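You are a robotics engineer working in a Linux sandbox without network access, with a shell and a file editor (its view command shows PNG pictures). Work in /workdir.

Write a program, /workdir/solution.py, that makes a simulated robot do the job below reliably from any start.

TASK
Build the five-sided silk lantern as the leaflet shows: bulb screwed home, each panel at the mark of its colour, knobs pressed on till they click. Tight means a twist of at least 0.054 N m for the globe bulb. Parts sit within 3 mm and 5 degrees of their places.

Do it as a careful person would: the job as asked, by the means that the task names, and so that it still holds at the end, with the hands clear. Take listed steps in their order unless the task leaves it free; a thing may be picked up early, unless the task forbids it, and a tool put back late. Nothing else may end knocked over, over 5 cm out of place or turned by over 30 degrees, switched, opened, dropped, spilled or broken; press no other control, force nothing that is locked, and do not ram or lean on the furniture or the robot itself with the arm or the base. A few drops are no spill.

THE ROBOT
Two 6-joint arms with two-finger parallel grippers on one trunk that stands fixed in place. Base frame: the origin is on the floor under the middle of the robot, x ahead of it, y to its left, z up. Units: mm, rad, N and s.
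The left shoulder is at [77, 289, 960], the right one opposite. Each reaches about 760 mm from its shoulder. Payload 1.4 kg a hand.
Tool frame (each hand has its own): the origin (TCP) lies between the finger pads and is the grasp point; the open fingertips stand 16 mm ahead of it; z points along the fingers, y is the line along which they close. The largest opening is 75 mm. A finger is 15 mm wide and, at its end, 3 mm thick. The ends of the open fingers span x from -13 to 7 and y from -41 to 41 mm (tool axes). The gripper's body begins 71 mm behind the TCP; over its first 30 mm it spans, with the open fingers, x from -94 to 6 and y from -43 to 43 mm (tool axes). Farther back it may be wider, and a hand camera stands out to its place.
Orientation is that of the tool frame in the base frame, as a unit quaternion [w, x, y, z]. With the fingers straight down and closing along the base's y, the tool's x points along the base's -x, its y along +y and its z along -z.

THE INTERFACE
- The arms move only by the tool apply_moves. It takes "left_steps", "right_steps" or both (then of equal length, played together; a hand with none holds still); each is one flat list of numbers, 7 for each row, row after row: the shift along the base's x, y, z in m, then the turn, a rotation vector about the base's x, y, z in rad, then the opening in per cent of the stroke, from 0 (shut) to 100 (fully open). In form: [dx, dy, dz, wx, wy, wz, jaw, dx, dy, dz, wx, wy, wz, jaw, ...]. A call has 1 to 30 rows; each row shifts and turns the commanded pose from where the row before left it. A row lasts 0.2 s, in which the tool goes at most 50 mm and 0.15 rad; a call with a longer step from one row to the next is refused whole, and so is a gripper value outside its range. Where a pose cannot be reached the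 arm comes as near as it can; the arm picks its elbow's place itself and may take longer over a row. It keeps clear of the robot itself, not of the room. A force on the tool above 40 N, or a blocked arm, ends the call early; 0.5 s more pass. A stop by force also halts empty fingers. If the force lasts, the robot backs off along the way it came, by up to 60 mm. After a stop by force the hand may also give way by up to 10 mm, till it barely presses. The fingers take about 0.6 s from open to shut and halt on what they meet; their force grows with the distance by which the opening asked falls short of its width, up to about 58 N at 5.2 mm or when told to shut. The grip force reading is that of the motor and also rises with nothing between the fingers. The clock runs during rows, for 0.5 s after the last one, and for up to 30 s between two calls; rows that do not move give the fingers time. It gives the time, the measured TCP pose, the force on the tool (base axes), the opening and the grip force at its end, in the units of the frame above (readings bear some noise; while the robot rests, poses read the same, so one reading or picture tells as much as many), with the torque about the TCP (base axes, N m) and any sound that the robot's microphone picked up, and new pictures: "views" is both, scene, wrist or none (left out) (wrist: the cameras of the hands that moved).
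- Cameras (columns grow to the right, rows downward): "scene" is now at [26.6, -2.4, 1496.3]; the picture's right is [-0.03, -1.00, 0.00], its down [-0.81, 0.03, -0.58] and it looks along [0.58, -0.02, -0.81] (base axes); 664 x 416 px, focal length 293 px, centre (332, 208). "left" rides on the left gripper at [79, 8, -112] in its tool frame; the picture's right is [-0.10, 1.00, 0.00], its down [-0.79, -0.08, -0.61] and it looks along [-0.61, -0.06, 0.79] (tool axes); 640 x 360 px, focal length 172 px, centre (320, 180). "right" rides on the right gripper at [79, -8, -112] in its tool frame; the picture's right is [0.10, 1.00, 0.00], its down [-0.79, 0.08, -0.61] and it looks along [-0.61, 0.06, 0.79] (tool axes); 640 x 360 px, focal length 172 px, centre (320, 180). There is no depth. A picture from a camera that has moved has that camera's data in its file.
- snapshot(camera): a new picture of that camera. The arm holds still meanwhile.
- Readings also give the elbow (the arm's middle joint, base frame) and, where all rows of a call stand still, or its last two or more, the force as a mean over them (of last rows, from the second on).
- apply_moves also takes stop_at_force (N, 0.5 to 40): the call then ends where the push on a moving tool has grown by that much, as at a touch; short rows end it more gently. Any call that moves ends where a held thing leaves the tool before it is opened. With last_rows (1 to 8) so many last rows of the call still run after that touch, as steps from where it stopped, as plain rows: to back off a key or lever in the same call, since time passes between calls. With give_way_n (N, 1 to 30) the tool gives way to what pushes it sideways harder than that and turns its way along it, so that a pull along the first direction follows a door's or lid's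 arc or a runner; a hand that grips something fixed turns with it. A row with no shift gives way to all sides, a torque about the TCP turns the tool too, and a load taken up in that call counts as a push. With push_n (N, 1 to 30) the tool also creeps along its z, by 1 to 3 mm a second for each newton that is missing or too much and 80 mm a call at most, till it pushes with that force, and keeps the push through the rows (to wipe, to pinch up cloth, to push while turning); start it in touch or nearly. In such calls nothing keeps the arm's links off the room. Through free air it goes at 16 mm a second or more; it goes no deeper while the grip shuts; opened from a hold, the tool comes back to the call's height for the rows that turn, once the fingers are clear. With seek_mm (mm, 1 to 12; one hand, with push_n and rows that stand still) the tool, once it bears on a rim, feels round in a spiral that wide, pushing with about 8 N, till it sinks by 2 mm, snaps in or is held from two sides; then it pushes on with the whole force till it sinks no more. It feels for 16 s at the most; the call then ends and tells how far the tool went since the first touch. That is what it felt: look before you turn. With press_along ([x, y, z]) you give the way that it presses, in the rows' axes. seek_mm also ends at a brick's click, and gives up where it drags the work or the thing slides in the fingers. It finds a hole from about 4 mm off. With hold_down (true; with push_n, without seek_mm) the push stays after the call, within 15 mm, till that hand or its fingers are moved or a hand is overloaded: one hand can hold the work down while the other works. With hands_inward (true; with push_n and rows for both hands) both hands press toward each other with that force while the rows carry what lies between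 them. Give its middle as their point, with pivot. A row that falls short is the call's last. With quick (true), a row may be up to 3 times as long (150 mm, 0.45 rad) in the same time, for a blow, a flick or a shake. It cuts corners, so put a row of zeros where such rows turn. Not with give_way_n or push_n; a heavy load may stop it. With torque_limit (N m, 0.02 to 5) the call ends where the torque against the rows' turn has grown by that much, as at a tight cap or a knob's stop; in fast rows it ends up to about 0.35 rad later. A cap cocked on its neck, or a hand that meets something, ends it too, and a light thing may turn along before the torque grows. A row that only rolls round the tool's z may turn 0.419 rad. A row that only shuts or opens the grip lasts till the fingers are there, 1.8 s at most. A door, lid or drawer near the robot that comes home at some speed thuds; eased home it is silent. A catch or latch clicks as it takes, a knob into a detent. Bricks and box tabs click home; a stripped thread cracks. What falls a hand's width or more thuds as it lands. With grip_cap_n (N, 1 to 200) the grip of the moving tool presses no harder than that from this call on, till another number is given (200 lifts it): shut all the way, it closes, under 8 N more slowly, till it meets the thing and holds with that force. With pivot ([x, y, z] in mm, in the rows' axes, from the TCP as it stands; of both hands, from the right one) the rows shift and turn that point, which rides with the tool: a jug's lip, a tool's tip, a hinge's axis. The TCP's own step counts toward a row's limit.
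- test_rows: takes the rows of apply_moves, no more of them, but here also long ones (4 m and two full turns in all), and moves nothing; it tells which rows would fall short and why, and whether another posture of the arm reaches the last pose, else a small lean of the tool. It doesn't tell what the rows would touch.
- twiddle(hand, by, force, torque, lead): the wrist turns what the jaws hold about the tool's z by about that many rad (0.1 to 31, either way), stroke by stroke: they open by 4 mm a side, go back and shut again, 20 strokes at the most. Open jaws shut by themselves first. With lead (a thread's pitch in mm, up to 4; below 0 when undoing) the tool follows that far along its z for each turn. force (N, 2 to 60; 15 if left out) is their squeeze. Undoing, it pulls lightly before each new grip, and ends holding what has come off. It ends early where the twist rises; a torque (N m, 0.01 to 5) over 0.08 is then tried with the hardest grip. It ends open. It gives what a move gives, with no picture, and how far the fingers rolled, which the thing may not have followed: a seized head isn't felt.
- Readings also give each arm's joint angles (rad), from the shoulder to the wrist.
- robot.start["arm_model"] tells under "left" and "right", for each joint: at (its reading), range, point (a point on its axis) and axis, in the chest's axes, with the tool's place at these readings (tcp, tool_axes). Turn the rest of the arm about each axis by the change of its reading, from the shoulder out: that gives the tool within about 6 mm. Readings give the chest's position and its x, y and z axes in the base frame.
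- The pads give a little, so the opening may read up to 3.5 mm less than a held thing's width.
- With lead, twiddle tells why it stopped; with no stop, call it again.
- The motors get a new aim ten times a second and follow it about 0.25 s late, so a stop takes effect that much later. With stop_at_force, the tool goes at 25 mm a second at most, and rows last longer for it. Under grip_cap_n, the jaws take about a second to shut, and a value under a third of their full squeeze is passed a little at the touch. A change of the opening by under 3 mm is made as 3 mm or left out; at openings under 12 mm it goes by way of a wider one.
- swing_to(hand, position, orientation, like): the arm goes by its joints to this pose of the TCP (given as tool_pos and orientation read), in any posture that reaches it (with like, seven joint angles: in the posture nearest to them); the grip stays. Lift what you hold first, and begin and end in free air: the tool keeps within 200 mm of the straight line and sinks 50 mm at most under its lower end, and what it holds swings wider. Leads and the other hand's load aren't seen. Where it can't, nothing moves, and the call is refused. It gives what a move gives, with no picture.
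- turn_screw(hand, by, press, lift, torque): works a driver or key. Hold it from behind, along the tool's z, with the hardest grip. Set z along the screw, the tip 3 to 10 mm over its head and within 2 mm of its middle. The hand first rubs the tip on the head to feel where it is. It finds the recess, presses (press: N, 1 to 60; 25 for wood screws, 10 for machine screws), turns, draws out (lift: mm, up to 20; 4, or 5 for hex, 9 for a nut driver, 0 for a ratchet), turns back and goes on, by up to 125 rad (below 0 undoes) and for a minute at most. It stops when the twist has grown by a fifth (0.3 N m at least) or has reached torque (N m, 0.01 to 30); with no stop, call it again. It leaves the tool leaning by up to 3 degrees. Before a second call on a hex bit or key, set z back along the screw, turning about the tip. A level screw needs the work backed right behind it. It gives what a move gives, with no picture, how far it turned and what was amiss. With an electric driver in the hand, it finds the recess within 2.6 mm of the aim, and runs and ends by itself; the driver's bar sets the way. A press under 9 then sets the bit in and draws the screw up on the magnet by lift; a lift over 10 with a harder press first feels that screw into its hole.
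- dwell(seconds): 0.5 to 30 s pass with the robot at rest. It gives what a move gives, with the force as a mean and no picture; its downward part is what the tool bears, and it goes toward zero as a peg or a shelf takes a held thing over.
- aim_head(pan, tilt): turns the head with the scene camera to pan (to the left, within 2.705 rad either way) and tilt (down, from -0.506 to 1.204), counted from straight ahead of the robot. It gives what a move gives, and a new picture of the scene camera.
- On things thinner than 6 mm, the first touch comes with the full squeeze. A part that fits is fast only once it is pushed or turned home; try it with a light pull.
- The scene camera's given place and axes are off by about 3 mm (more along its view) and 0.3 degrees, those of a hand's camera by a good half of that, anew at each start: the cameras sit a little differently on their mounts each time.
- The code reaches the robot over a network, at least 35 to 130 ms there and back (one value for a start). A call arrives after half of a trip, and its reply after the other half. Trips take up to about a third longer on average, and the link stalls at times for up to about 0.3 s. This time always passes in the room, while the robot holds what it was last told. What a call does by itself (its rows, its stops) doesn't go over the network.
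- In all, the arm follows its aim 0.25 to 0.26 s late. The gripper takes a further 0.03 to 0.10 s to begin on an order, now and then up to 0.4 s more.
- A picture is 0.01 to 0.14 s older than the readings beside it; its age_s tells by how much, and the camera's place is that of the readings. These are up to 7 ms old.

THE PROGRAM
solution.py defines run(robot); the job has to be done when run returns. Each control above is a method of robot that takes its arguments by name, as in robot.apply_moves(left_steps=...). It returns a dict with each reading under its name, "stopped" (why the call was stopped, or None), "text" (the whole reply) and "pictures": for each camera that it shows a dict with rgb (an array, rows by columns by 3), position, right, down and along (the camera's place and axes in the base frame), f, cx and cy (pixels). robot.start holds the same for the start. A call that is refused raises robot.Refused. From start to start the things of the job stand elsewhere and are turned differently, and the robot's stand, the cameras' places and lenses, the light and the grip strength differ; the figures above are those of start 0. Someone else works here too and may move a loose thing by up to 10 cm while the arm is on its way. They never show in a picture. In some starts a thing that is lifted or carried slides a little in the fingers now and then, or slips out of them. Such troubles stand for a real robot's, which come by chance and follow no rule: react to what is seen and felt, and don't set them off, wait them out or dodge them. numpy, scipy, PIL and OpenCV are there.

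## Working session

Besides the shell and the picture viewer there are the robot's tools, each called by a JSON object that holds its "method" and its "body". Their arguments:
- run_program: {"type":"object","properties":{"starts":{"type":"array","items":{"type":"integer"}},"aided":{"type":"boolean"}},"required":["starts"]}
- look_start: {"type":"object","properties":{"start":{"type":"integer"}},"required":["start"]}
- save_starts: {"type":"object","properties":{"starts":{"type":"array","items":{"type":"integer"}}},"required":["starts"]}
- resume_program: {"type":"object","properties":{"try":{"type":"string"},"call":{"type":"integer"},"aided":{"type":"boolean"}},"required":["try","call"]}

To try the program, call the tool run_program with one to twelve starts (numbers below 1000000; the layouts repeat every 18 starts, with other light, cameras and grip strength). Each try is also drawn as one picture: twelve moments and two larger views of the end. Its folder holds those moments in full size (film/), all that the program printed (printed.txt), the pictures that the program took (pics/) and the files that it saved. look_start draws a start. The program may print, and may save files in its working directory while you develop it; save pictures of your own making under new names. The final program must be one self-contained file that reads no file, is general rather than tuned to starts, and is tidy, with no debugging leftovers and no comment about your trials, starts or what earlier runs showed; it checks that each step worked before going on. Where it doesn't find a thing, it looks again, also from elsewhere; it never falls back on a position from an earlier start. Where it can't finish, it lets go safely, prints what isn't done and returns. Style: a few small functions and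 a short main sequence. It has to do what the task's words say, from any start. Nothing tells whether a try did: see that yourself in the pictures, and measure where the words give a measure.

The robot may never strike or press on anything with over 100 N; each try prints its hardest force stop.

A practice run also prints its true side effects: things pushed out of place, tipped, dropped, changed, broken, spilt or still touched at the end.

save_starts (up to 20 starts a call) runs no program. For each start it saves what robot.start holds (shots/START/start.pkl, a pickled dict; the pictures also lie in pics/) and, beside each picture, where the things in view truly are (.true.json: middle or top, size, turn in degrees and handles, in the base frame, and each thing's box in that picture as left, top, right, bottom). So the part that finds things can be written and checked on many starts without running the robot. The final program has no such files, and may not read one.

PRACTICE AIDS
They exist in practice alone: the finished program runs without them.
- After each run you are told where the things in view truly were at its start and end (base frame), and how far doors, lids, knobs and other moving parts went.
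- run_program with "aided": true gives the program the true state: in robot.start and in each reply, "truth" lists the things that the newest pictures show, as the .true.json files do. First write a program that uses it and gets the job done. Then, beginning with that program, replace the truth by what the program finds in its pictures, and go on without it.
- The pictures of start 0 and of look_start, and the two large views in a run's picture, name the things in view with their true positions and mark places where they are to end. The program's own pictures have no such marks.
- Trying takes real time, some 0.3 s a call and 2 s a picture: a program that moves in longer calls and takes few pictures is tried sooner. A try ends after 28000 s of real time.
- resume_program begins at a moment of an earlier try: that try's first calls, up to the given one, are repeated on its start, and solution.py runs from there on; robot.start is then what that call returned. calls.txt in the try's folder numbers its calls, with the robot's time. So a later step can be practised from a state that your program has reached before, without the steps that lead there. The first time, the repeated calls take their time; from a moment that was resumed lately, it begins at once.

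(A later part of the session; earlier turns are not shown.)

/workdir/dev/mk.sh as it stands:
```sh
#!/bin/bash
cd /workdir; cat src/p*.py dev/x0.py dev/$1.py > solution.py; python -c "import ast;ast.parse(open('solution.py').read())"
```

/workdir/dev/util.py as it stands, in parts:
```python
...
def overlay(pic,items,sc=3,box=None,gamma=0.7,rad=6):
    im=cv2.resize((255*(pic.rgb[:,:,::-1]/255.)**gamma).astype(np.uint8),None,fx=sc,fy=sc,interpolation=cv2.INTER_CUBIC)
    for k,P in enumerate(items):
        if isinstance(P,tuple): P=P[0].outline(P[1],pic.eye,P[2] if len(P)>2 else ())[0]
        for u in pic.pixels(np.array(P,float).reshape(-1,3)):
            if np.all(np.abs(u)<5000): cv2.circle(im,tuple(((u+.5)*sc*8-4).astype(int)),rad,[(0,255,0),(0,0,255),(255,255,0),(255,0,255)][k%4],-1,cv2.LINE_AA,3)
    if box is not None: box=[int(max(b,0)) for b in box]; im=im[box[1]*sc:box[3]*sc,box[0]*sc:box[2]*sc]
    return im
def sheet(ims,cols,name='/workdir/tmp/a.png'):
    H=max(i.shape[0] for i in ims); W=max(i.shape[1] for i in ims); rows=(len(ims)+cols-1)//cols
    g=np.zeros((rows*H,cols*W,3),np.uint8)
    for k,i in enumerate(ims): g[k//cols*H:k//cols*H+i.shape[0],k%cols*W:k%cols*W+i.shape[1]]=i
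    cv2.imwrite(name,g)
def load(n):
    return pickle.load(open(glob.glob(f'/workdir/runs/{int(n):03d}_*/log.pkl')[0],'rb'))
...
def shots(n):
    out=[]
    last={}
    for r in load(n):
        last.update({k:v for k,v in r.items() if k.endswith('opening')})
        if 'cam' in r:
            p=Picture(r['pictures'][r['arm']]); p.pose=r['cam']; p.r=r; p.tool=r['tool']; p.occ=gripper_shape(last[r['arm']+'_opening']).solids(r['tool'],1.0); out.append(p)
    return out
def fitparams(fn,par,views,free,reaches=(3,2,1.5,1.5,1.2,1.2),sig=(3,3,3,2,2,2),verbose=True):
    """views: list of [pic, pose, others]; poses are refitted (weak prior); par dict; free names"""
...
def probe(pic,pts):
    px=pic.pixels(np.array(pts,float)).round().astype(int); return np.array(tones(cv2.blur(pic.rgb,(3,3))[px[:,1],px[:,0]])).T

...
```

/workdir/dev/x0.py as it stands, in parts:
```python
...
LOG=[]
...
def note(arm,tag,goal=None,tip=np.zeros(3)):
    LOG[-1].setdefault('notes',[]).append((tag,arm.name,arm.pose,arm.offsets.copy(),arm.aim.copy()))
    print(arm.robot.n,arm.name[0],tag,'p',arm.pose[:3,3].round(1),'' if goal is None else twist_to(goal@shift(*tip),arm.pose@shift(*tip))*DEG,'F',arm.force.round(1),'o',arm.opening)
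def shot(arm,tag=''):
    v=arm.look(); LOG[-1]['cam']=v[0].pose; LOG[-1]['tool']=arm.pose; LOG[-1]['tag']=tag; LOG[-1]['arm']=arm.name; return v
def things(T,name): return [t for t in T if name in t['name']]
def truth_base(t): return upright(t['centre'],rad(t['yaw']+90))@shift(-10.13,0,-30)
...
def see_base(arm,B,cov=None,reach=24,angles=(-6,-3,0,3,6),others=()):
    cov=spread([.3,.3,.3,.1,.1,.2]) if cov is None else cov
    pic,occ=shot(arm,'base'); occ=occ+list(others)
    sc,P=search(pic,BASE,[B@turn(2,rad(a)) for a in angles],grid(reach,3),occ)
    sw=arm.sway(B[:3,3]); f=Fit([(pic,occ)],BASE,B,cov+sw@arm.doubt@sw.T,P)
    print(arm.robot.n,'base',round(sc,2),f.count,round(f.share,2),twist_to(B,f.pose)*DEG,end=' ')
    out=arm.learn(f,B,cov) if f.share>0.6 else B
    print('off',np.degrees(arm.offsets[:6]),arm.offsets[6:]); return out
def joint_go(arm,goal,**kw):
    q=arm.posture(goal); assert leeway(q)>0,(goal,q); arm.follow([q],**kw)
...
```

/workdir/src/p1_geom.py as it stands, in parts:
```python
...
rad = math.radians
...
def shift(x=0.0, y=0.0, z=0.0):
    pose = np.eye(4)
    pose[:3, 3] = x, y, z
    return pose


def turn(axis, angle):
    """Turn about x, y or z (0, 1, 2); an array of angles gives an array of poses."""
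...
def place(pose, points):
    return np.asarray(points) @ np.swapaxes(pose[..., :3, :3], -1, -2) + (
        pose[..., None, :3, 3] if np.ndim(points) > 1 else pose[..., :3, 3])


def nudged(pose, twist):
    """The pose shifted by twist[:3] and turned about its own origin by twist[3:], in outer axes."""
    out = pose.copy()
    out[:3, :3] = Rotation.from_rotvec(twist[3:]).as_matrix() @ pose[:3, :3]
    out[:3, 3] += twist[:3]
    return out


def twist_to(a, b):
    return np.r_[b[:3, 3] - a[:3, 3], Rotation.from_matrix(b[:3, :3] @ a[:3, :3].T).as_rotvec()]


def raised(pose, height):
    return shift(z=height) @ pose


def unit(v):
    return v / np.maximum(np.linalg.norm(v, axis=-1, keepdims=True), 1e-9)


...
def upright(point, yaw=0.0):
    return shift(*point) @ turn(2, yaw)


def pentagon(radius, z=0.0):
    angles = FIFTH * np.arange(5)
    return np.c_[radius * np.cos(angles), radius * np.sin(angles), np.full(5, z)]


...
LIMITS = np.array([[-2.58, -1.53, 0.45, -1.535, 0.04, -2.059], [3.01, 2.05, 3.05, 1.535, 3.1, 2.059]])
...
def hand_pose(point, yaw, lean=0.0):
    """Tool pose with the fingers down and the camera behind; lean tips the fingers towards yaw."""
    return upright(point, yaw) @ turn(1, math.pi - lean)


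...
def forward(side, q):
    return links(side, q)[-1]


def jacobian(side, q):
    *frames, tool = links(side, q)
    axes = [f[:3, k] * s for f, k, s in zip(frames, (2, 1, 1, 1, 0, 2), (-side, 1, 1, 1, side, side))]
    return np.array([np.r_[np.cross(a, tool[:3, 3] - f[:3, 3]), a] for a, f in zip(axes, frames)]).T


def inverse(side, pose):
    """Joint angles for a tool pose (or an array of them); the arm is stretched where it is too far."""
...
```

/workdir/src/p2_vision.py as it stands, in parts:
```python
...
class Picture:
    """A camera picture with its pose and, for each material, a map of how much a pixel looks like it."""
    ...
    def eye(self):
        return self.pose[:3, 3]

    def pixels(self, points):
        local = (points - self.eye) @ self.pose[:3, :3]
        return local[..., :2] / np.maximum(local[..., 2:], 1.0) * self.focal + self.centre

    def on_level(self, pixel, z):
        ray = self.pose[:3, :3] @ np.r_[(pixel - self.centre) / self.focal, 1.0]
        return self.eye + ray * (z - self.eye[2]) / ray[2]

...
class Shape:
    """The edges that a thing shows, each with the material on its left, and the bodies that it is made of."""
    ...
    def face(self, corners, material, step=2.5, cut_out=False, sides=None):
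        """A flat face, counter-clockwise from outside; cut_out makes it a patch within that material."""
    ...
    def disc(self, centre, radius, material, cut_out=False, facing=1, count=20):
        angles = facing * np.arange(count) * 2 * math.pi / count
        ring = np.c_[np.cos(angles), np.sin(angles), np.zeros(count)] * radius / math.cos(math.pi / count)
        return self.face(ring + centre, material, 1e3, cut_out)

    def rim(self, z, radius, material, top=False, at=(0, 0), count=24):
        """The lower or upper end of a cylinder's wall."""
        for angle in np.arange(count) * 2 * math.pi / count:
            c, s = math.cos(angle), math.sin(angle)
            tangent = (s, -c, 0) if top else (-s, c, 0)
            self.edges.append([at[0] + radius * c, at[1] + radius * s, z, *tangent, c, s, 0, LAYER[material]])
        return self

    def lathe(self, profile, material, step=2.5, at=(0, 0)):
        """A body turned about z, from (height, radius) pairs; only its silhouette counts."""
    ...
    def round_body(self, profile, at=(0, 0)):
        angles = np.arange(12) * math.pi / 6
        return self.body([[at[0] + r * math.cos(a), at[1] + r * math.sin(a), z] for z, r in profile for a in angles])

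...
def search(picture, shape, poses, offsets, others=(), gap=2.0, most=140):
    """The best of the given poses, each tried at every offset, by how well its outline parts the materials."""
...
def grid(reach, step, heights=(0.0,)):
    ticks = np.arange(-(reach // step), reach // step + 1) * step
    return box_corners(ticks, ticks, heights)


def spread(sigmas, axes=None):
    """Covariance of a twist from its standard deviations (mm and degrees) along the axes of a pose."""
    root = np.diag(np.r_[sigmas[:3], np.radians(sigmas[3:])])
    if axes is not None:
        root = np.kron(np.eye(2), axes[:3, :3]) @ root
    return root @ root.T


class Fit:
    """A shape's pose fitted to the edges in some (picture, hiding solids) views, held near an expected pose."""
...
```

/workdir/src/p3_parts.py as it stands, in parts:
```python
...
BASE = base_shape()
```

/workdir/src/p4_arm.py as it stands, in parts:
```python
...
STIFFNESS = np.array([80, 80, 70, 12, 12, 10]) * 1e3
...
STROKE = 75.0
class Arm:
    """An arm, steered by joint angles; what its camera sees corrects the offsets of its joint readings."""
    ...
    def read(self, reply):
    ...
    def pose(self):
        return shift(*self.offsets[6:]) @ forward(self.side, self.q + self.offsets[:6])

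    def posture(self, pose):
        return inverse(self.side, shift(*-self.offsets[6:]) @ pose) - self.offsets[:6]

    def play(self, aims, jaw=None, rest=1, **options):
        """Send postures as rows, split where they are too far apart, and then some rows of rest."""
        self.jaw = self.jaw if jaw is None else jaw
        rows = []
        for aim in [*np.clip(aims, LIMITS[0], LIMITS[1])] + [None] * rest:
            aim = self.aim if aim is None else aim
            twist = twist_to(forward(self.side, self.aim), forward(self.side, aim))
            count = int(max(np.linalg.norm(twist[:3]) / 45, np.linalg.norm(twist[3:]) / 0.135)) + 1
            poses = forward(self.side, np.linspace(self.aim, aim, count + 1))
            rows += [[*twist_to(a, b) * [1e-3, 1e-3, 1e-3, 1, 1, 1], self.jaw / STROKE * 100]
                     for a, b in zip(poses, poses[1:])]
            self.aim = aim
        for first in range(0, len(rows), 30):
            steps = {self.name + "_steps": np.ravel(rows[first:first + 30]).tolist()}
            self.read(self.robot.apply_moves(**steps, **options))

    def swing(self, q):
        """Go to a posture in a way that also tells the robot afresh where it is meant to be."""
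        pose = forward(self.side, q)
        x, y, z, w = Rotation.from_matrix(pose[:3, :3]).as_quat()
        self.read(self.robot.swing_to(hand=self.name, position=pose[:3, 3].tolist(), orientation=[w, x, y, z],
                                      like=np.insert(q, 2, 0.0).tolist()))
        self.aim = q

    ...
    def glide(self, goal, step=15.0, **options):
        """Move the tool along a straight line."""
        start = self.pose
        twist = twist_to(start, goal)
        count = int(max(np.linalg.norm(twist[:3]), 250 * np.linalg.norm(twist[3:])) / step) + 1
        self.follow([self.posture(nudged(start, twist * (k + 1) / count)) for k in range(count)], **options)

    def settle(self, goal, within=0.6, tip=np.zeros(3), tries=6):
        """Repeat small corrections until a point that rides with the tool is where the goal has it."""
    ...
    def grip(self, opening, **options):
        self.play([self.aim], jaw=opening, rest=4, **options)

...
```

View /workdir/tmp/a.png

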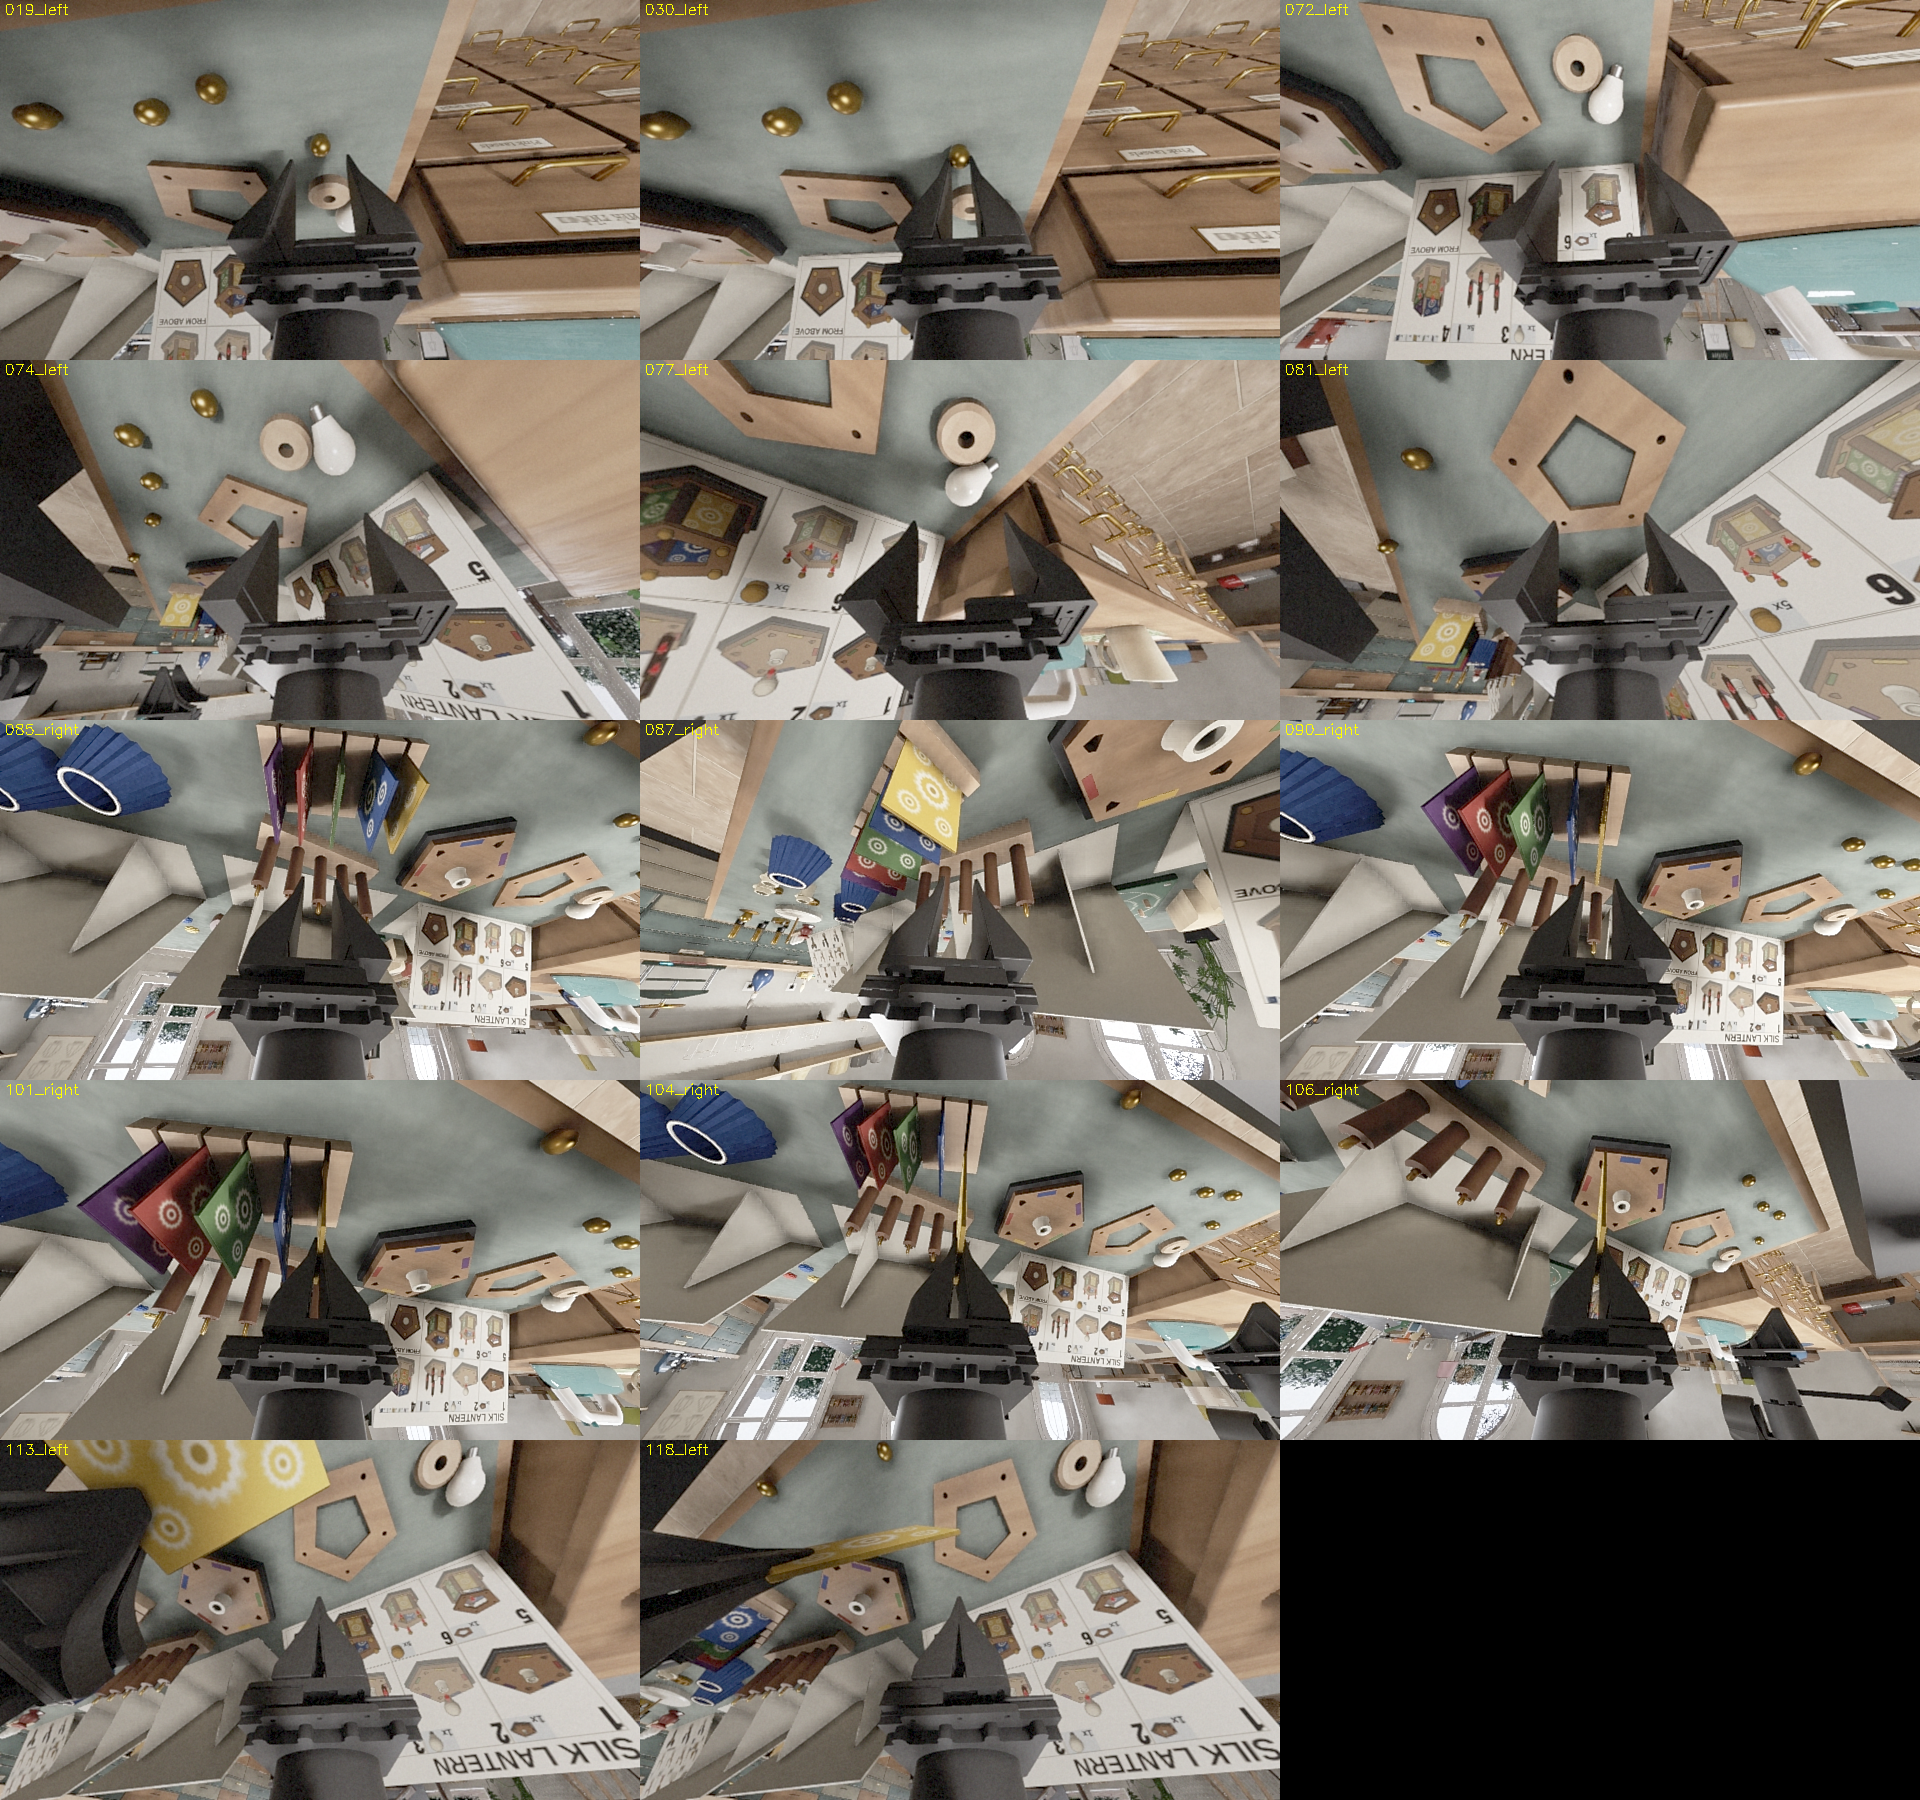

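```bash
cd /workdir; python - <<'E'
s=open('src/p4_arm.py').read()
old=s[s.index("        rows = []\n"):s.index("    def swing")]
new='''        aims = [self.aim, *np.clip(aims, LIMITS[0], LIMITS[1])]
        aims += aims[-1:] * rest
        rows = [[*twist * [1e-3, 1e-3, 1e-3, 1, 1, 1], self.jaw / STROKE * 100]
                for a, b in zip(aims, aims[1:]) for twist in self.steps(a, b)]
        self.aim = aims[-1]
        for first in range(0, len(rows), 30):
            steps = {self.name + "_steps": np.ravel(rows[first:first + 30]).tolist()}
            self.read(self.robot.apply_moves(**steps, **options))
            if self.reply["stopped"] or "out of reach" in self.reply["text"]:
                self.aim = self.q
                return

    def steps(self, a, b):
        for count in itertools.count(1):
            poses = forward(self.side, np.linspace(a, b, count + 1))
            twists = np.array([twist_to(*pair) for pair in zip(poses, poses[1:])])
            if np.all(np.linalg.norm(twists.reshape(-1, 2, 3), axis=2) < [48, 0.14]):
                return twists

'''
open('src/p4_arm.py','w').write(s.replace(old,new))
E
cat > dev/e6.py <<'E'
import re
@guard
def run(robot):
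    L,R=Arm(robot,'left'),Arm(robot,'right'); T=robot.truth; raw=robot._r
    B=truth_base(things(T,'base')[0])
    L.swing(inverse(1,hand_pose((380,200,900),0))); R.swing(R.posture(hand_pose((330,-400,960),rad(20))))
    shown=0
    for yaw,lean in ((0,0),(0,25),(-90,0),(-110,20),(0,-25)):
      for y in (300,150,0):
        out=[]
        for z in (750,790,830,870,910,950):
            P=hand_pose((390,y,z),rad(yaw)+math.atan2(y-300,250)*(yaw==0),rad(lean)); t=twist_to(forward(1,L.aim),P)*[1e-3,1e-3,1e-3,1,1,1]
            r=raw.test_rows(left_steps=[float(v) for v in t]+[100]+[-0.009,0,0,0,0,0,100]*29)
            if shown<2: print(r['text']); shown+=1
            m=re.search(r'row (\d+)[^;)]*?(body|limit|far|reach|self)',r['text']); ms=re.findall(r'row (\d+): the arm would meet',r['text'])
            out.append((390-9*(int(m.group(1))-1),m.group(2)) if m else None); LOG.append(dict(call='test',P=P,text=r['text']))
        print(yaw,lean,y,out)
    joint_go(L,hand_pose((330,250,930),rad(-20)))
    joint_go(R,hand_pose((400,-130,900),rad(20),rad(20))); see_base(R,B)
    G=hand_pose(B[:3,3]+[0,0,55],rad(20),rad(25)); joint_go(R,raised(G,60),jaw=70); see_base(R,B); R.glide(G,8); R.settle(G,1); R.grip(0)
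    H=shift(-35,55,0)@hand_pose(G[:3,3],rad(60),rad(25)); w=jacobian(-1,R.q).T@np.array([0,0,14,0,0,0])/STIFFNESS
    R.play([R.q+w*k/4 for k in range(1,5)]); note(R,'load')
    R.play([R.posture(raised(G,8))+w]); note(R,'load')
    for k in range(1,5):
        q=R.posture(raised(nudged(G,twist_to(G,H)*k/4),8)); w=jacobian(-1,q).T@np.array([0,0,14,0,0,0])/STIFFNESS; R.play(np.linspace(R.aim,q+w,4)); note(R,'carry',H)
    shot(R); R.play(np.linspace(R.aim,R.posture(H),6)); note(R,'down',H); R.grip(70); R.glide(raised(H,100)); shot(R)
E
dev/mk.sh e6
```

```text
(no output)
```

{"method": "run_program", "body": {"starts": [1], "aided": true}}

```text
start 1: the program ran to its end; ended at 43 s after 112 calls; force stops 0; side effects: none; picture: runs/010_start1/film.png
truly, at the start (base frame, mm): lantern base middle [378.0, -112.0, 770.0], turned 84.0 degrees; grooved post middle [456.0, -280.0, 816.0], turned 172.0 degrees; blue silk panel middle [306.0, -347.0, 801.0], turned 12.0 degrees; grooved post middle [449.0, -324.0, 816.0], turned 172.0 degrees; red silk panel middle [322.0, -422.0, 801.0], turned 12.0 degrees; grooved post middle [442.0, -369.0, 816.0], turned 172.0 degrees; yellow silk panel middle [299.0, -316.0, 801.0], turned 12.0 degrees; grooved post middle [436.0, -413.0, 816.0], turned 172.0 degrees; green silk panel middle [314.0, -387.0, 801.0], turned 12.0 degrees; grooved post middle [429.0, -458.0, 816.0], turned 172.0 degrees; purple silk panel middle [329.0, -453.0, 801.0], turned 12.0 degrees; five-sided crown ring middle [386.0, 137.0, 745.0], turned -102.0 degrees; globe bulb middle [391.0, 316.0, 756.0], turned 115.0 degrees; brass ball knob middle [189.0, -122.0, 750.0], turned -76.0 degrees; brass ball knob middle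 [241.0, 152.0, 750.0], turned -52.0 degrees; brass ball knob middle [236.0, 61.0, 750.0], turned -118.0 degrees
truly, at the end (base frame, mm): lantern base middle [352.0, -69.0, 770.0], turned 130.0 degrees; grooved post middle [456.0, -280.0, 816.0], turned 172.0 degrees; blue silk panel middle [306.0, -347.0, 801.0], turned 12.0 degrees; grooved post middle [449.0, -324.0, 816.0], turned 172.0 degrees; red silk panel middle [322.0, -422.0, 801.0], turned 12.0 degrees; grooved post middle [442.0, -369.0, 816.0], turned 172.0 degrees; yellow silk panel middle [299.0, -316.0, 801.0], turned 12.0 degrees; grooved post middle [436.0, -413.0, 816.0], turned 172.0 degrees; green silk panel middle [314.0, -387.0, 801.0], turned 12.0 degrees; grooved post middle [429.0, -458.0, 816.0], turned 172.0 degrees; purple silk panel middle [329.0, -453.0, 801.0], turned 12.0 degrees; five-sided crown ring middle [386.0, 137.0, 745.0], turned -102.0 degrees; globe bulb middle [391.0, 316.0, 756.0], turned 115.0 degrees; brass ball knob middle [189.0, -122.0, 750.0], turned -76.0 degrees; brass ball knob middle [241.0, 152.0, 750.0], turned -52.0 degrees; brass ball knob middle [236.0, 61.0, 750.0], turned -118.0 degrees
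 23, 24, 25, 26, 27, 28, 29, 30 (row 17: the arm would meet the robot's body; short by 9.0 mm and 0.0 rad; no clear posture reaches the last pose from here)
left hand would fall short: row 22, 23, 24, 25, 26, 27, 28, 29, 30 (row 22: the arm would meet the robot's body; short by 5.0 mm and 0.0 rad; no clear posture reaches the last pose from here)
0 0 300 [(246, 'body'), (201, 'body'), (219, 'body'), (219, 'body'), (201, 'body'), (156, 'body')]
0 0 150 [(237, 'body'), (192, 'body'), (192, 'body'), (183, 'body'), None, None]
0 0 0 [(219, 'body'), (210, 'body'), (201, 'body'), (192, 'body'), None, None]
0 25 300 [(300, 'body'), (300, 'body'), (237, 'body'), (264, 'body'), (255, 'body'), (228, 'body')]
0 25 150 [(282, 'body'), (282, 'body'), (201, 'body'), (192, 'body'), (174, 'body'), None]
0 25 0 [(246, 'body'), (246, 'body'), (210, 'body'), (192, 'body'), None, None]
-90 0 300 [(219, 'body'), (219, 'body'), (210, 'body'), (201, 'body'), (183, 'body'), (165, 'body')]
-90 0 150 [(219, 'body'), (219, 'body'), (210, 'body'), (201, 'body'), None, None]
-90 0 0 [(219, 'body'), (219, 'body'), (210, 'body'), (201, 'body'), None, None]
-110 20 300 [(237, 'body'), (228, 'body'), (210, 'body'), (201, 'body'), (183, 'body'), (174, 'body')]
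-110 20 150 [(237, 'body'), (228, 'body'), (210, 'body'), (201, 'body'), None, None]
-110 20 0 [(237, 'body'), (228, 'body'), (210, 'body'), (201, 'body'), None, None]
0 -25 300 [(147, 'body'), (165, 'body'), (174, 'body'), (165, 'body'), None, None]
0 -25 150 [(174, 'body'), (183, 'body'), (192, 'body'), None, None, None]
0 -25 0 [None, None, None, None, None, None]
5 base 0.48 319 0.96 [-5.19 -3.43 -4.18 -0.05  3.23 -3.19] off [ 1.21 -2.07  1.7  -2.59  0.69 -2.33] [-4.1  -1.56 -1.7 ]
7 base 0.68 361 0.96 [-0.85  1.57  0.57  0.03  0.02  0.17] off [ 0.92 -2.43  1.99 -2.52  0.65 -2.5 ] [-3.04 -0.5  -2.98]
12 r load p [ 388.6 -111.5  795.8]  F [ 0.2 -0.4 -7.6] o 31.8
13 r load p [ 388.5 -112.1  796.8]  F [ 0.7 -0.1 -9.4] o 31.7
14 r carry p [ 383.7 -103.2  799. ] [ 30.6  -45.17   3.95  -0.1   -0.15 -32.62] F [  0.4  -1.2 -11.4] o 30.9
15 r carry p [376.7 -89.1 801.1] [ 23.64 -31.     6.05   0.02  -0.57 -22.06] F [  1.1  -0.6 -11.4] o 30.6
16 r carry p [367.1 -74.4 802.6] [ 14.06 -16.39   7.56   0.08  -0.68 -11.85] F [ -0.4  -1.1 -12.7] o 30.1
17 r carry p [357.5 -61.4 804.9] [ 4.45 -3.35  9.95 -0.08 -0.99 -1.89] F [ -0.2  -2.1 -10.4] o 29.4
19 r down p [357.1 -62.6 803.6] [ 4.   -4.53  8.61 -0.43 -0.84 -1.57] F [ 1.4 -1.5  3.7] o 29.4
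```

```bash
cd /workdir/dev
cat > a17.py <<'E'
from util import *
S=shots(9); T=load(9)[0]['truth']
def head():
    d=json.load(open('../runs/003_start1/pics/003_scene.json')); d['rgb']=cv2.imread('../runs/003_start1/pics/003_scene.png')[:,:,::-1]; return Picture(d)
def tri(*obs):
    A=np.zeros((3,3));b=np.zeros(3)
    for p,u in obs:
        d=unit(p.on_level(np.array(u,float),0)-p.eye); M=np.eye(3)-np.outer(d,d); A+=M; b+=M@p.eye
    X=np.linalg.solve(A,b); return X,[(p.pixels(X)-u).round(1) for p,u in obs]
H=head(); X,e=tri((H,(133.3,239)),(S[13],(435,100))); print('cabinet corner',X,e,H.on_level(np.array([156.7,141.7]),X[2]),H.on_level(np.array([120,240.]),X[2]))
print('table edge',H.on_level(np.array([157,300.]),740),S[13].on_level(np.array([388,20.]),740),S[13].on_level(np.array([380,150.]),740))
def ring(R=93,Ri=46,hr=3.6,hR=73,z=10):
    s=Shape().face(pentagon(R,z),'wood',3).face(pentagon(Ri,z),'wood',3,cut_out=True)
    for c in pentagon(hR,z): s.disc(c,hr,'wood',True,count=8)
    return s
t=[t for t in T if 'ring' in t['name']][0]; P=upright((*t['centre'][:2],740),rad(t['yaw']+90))@shift(-8.9)
views=[]
for i in (13,16,17):
    p=S[i]; sc,Q=search(p,ring(),[P@turn(2,rad(a)) for a in(-3,0,3)],grid(14,2),p.occ); f=Fit([(p,p.occ)],ring(),P,spread([10,10,5,2,2,4]),Q); print(sc,f.share,twist_to(P,f.pose)); views.append([p,f.pose,p.occ])
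par=fitparams(ring,dict(R=93,Ri=46,hr=3.6,hR=73,z=10),views,['R','Ri','hr'],reaches=(4,3,2,1.5,1.2))
ims=[overlay(views[2][0],[(ring(**par),views[2][1],views[2][2])],3,(190,0,420,180))]
ims+=[overlay(S[13],[],6,(260,20,375,135)),overlay(S[14],[],6,(250,25,365,140)),overlay(S[15],[],6,(270,35,385,150)),overlay(S[7],[],6,(120,60,235,160)),overlay(S[22],[],2.5,None)[50:650,100:790]]
sheet(ims,3)
E
python a17.py
```

```text
cabinet corner [507.88 568.53 547.53] [array([-1.5,  0. ]), array([-2.,  0.])] [902.67 554.75 547.53] [508.11 604.4  547.53]
table edge [248.58 364.89 740.  ] [329.68 383.   740.  ] [489.31 399.12 740.  ]
0.74364644 0.680921052631579 [-5.94  7.87 -0.25 -0.03  0.01 -0.  ]
0.6598805 0.6353383458646616 [-2.62  0.92 -0.41  0.01  0.01 -0.  ]
0.757503 0.6510791366906474 [-1.83 -0.56 -0.73  0.    0.01 -0.  ]
{'R': (93.93, 0.11), 'Ri': (48.35, 0.1), 'hr': (3.8, 0.05)} 633 877 0.22
```

View /workdir/tmp/a.png

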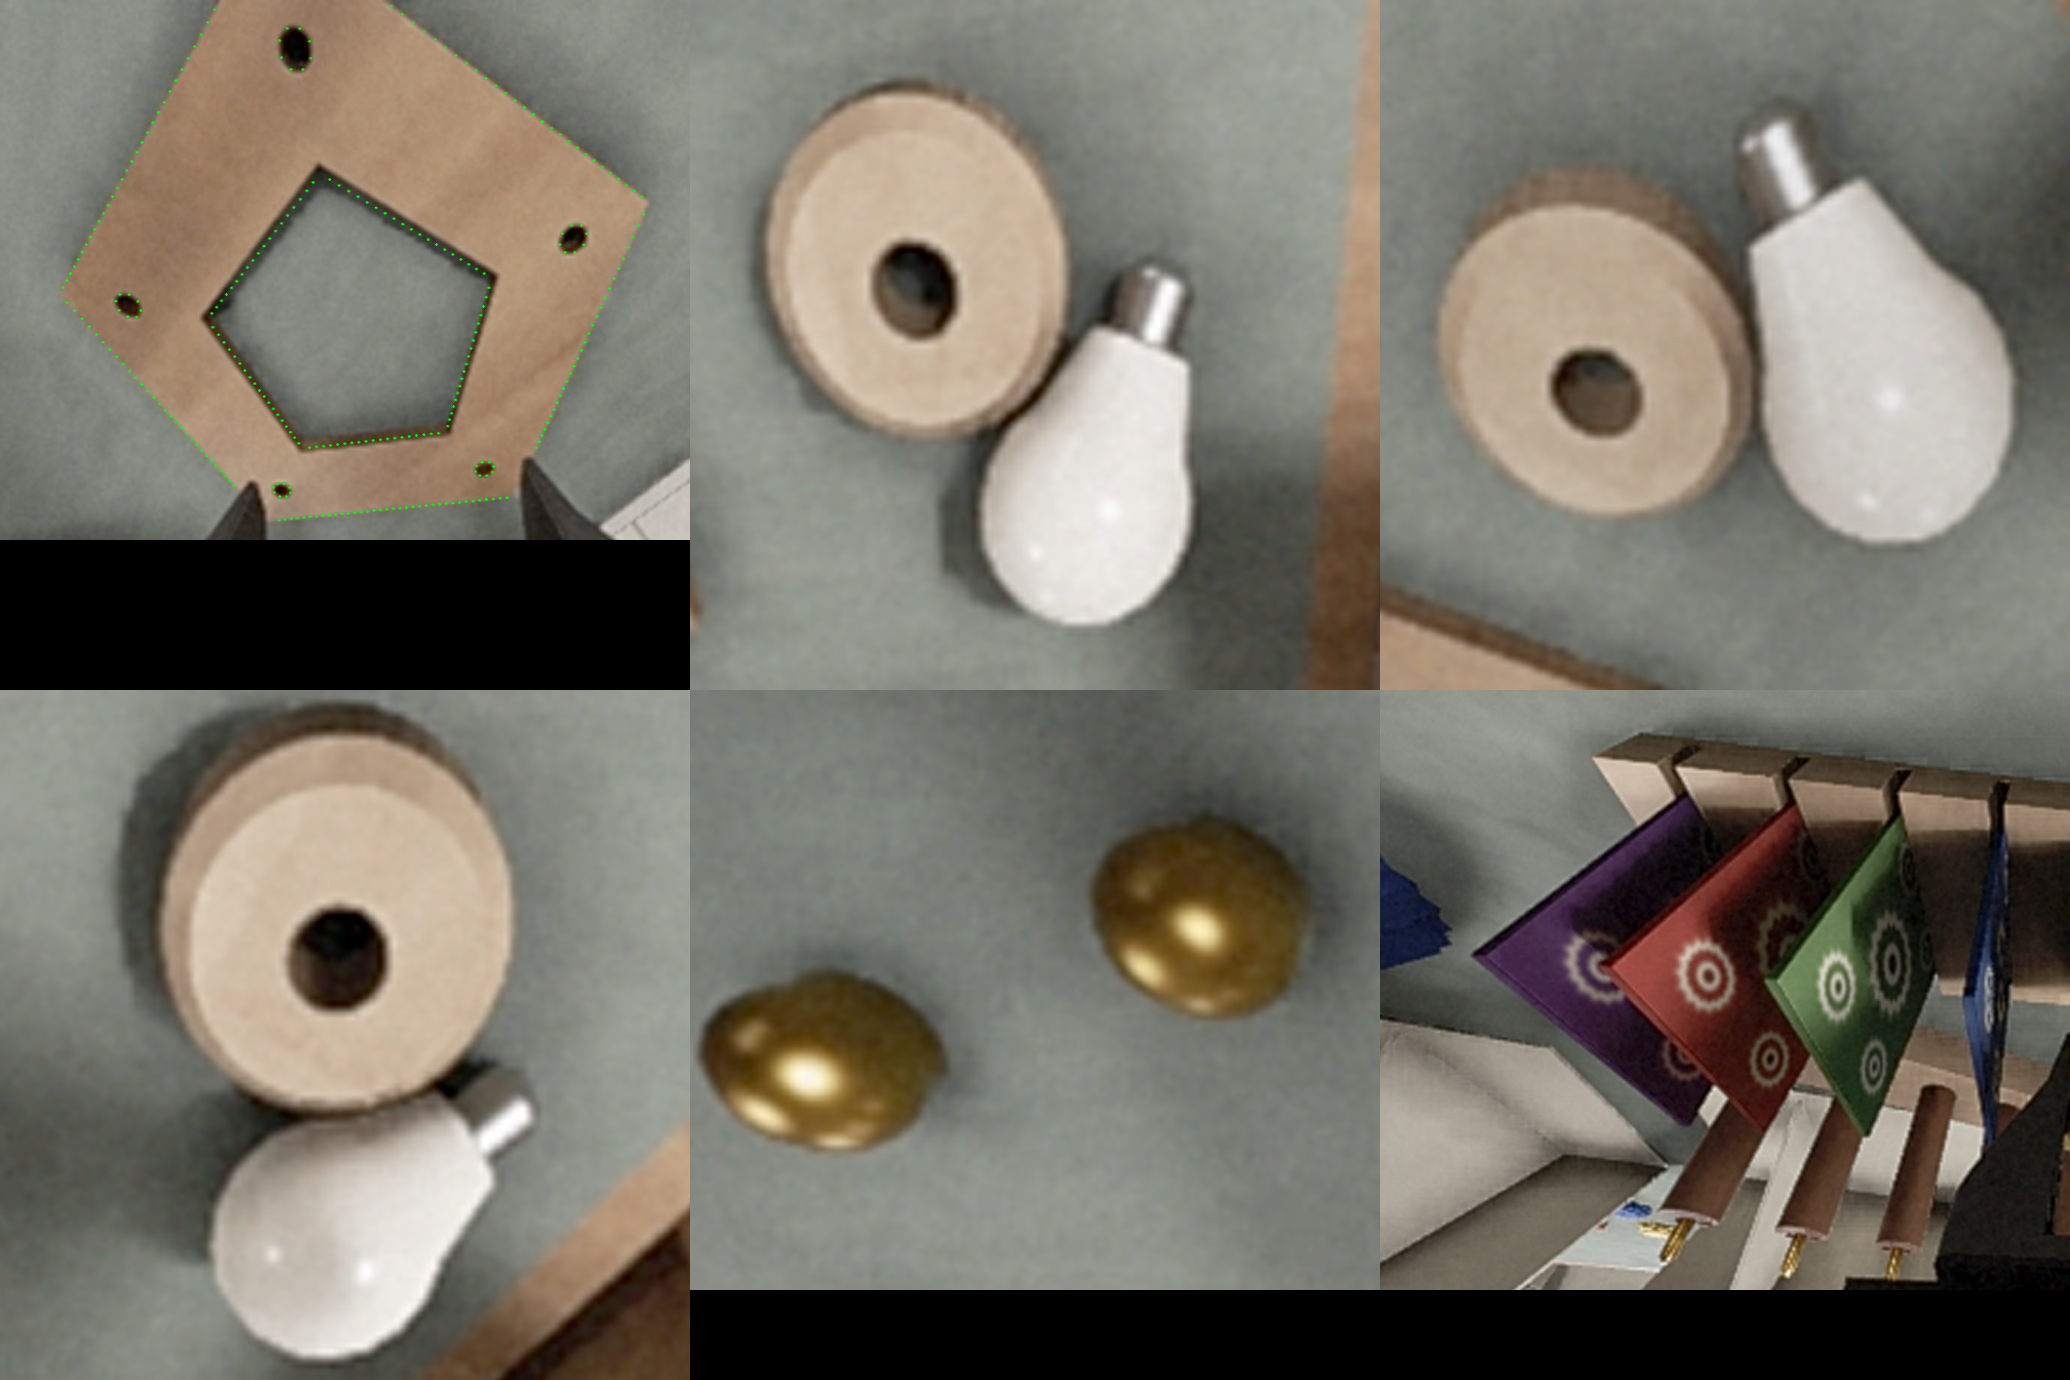

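```bash
cd /workdir/dev; cat > a18.py <<'E'
from util import *
S=shots(9); T=load(9)[0]['truth']; D=[1,1,1,57.3,57.3,57.3]
def ring(R=93,Ri=50,hr=3.7,hR=72,z=10):
    s=Shape().face(pentagon(R,z),'wood',3).face(pentagon(Ri,z),'wood',3,cut_out=True)
    for c in pentagon(hR,z): s.disc(c,hr,'wood',True,count=8)
    return s
t=[t for t in T if 'ring' in t['name']][0]; P=upright((*t['centre'][:2],740),rad(t['yaw']+90))@shift(-8.9)
views=[]
for i in (13,16,17):
    p=S[i]; sc,Q=search(p,ring(),[P@turn(2,rad(a)) for a in(-3,0,3)],grid(14,2),p.occ); f=Fit([(p,p.occ)],ring(),P,spread([10,10,5,2,2,4]),Q); views.append([p,f.pose,p.occ])
par=fitparams(ring,dict(R=93,Ri=50.5,hr=3.6,hR=72,z=10),views,['hR','Ri','hr'],reaches=(2,2,1.5,1.2))
ims=[overlay(views[2][0],[(ring(**par),views[2][1],views[2][2])],3,(190,0,420,180))]
def bulb(cr=6.3,cl=12,nr=11,R=20.5,zc=44.5,a0=-28,c0=0):
    ball=[(zc+R*math.sin(a),R*math.cos(a)) for a in np.radians(np.linspace(a0,88,16))]
    s=Shape().lathe([(cl+1,nr),ball[0]]+ball[1:],'white',2.5).lathe([(c0+2,cr),(cl-1,cr)],'white',2).rim(cl,nr,'white').rim(c0,cr-1,'white',count=16)
    return s.round_body([(cl,nr)]+ball)
print(probe(S[14],[S[14].on_level(np.array(u),750) for u in([330,90],[325,70],[316,52],[312,55],[320,50],[285,70],[350,130])]))
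for a in range(0,360,30):
    P=upright((391,316,756),rad(a))@turn(1,rad(70))@shift(z=-32.5); print(a,search(S[14],bulb(),[P],grid(14,2))[0].round(2),end='; ')
views=[]
for i in (13,14,15):
    p=S[i]; sc,Q=search(p,bulb(),[upright((391,316,756),rad(a))@turn(1,rad(70))@shift(z=-32.5) for a in range(0,360,6)],grid(14,2)); f=Fit([(p,[])],bulb(),Q,spread([5,5,1,3,3,5])); views.append([p,f.pose,[]]); print(sc,f.share,place(f.pose,np.array([0,0,32.5])),f.pose[:3,2])
par=fitparams(bulb,dict(cr=6.3,cl=12,nr=11,R=20.5,zc=44.5,a0=-28,c0=0),views,['cr','cl','nr','a0','c0'],sig=(3,3,1,1,1,3))
ims+=[overlay(v[0],[(bulb(**par),v[1])],6,b) for v,b in zip(views,((260,30,375,135),(250,30,365,130),(270,60,385,160)))]
for v in views: print(place(v[1],np.array([[0,0,44.5],[0,0,0]])),np.degrees(np.arccos(v[1][2,2])))
def knob(R=10,zc=10,fr=6,fz=2):
    ball=[(zc+R*math.sin(a),R*math.cos(a)) for a in np.radians(np.linspace(-50,88,20))]
    return Shape().lathe(ball,'brass',2).rim(0,fr,'brass').round_body(ball)
views=[]
for i in (5,7):
  for c in ((229,208),(241,152),(236,61)):
    p=S[i]; P=upright((*c,740)); sc,Q=search(p,knob(),[P],grid(12,1)); f=Fit([(p,[])],knob(),Q,spread([5,5,.5,.1,.1,.1])); views.append([p,f.pose,[]]); print(sc,f.share,f.pose[:3,3])
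par=fitparams(knob,dict(R=10,zc=10,fr=6),views,['R','fr'],sig=(3,3,.5,.1,.1,.1))
ims+=[overlay(S[7],[(knob(**par),v[1]) for v in views[3:]],6,b) for b in((120,60,235,160),(0,80,115,160))]
sheet(ims,3)
E
python a18.py
```

```text
{'hR': (72.19, 0.08), 'Ri': (50.18, 0.05), 'hr': (3.71, 0.05)} 840 880 0.18
[[ 59.12   0.06   5.26]
 [ 66.64   0.05   5.31]
 [ 30.     0.01   5.3 ]
 [ 60.3    0.25   4.22]
 [ 64.82   0.11   4.65]
 [ 64.92   0.34   4.98]
 [109.8    0.1    4.7 ]]
0 0.48; 30 0.38; 60 0.36; 90 0.38; 120 0.54; 150 0.51; 180 0.39; 210 0.25; 240 0.34; 270 0.35; 300 0.43; 330 0.7; 0.774626 0.5694444444444444 [388.89 320.51 754.12] [ 0.87 -0.4   0.3 ]
0.7358087 0.5352112676056338 [390.73 316.14 754.78] [ 0.86 -0.4   0.32]
0.7138325 0.7837837837837838 [402.53 319.49 759.56] [-0.67 -0.59  0.46]
{'cr': (3.21, 0.28), 'cl': (12.44, 0.31), 'nr': (9.91, 0.19), 'a0': (-20.0, 9.82), 'c0': (0.95, 0.32)} 132 166 0.23
[[398.67 315.92 758.53]
 [360.77 334.93 745.  ]] 72.29841466330892
[[400.63 311.83 759.15]
 [362.74 330.2  744.74]] 71.10366650286436
[[394.77 312.52 765.09]
 [424.5  338.71 744.83]] 62.922274246792256
0.76733214 0.6538461538461539 [224.97 207.83 739.9 ]
0.7910955 0.6388888888888888 [237.   150.32 739.77]
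0.39841852 0.3902439024390244 [230.59  58.31 739.82]
0.80710363 0.5357142857142857 [225.7  207.91 739.9 ]
0.7948473 0.3684210526315789 [236.63 152.85 739.97]
0.34249172 0.30303030303030304 [231.3   58.09 740.03]
{'R': (9.83, 0.04), 'fr': (6.66, 0.15)} 109 206 0.23
```

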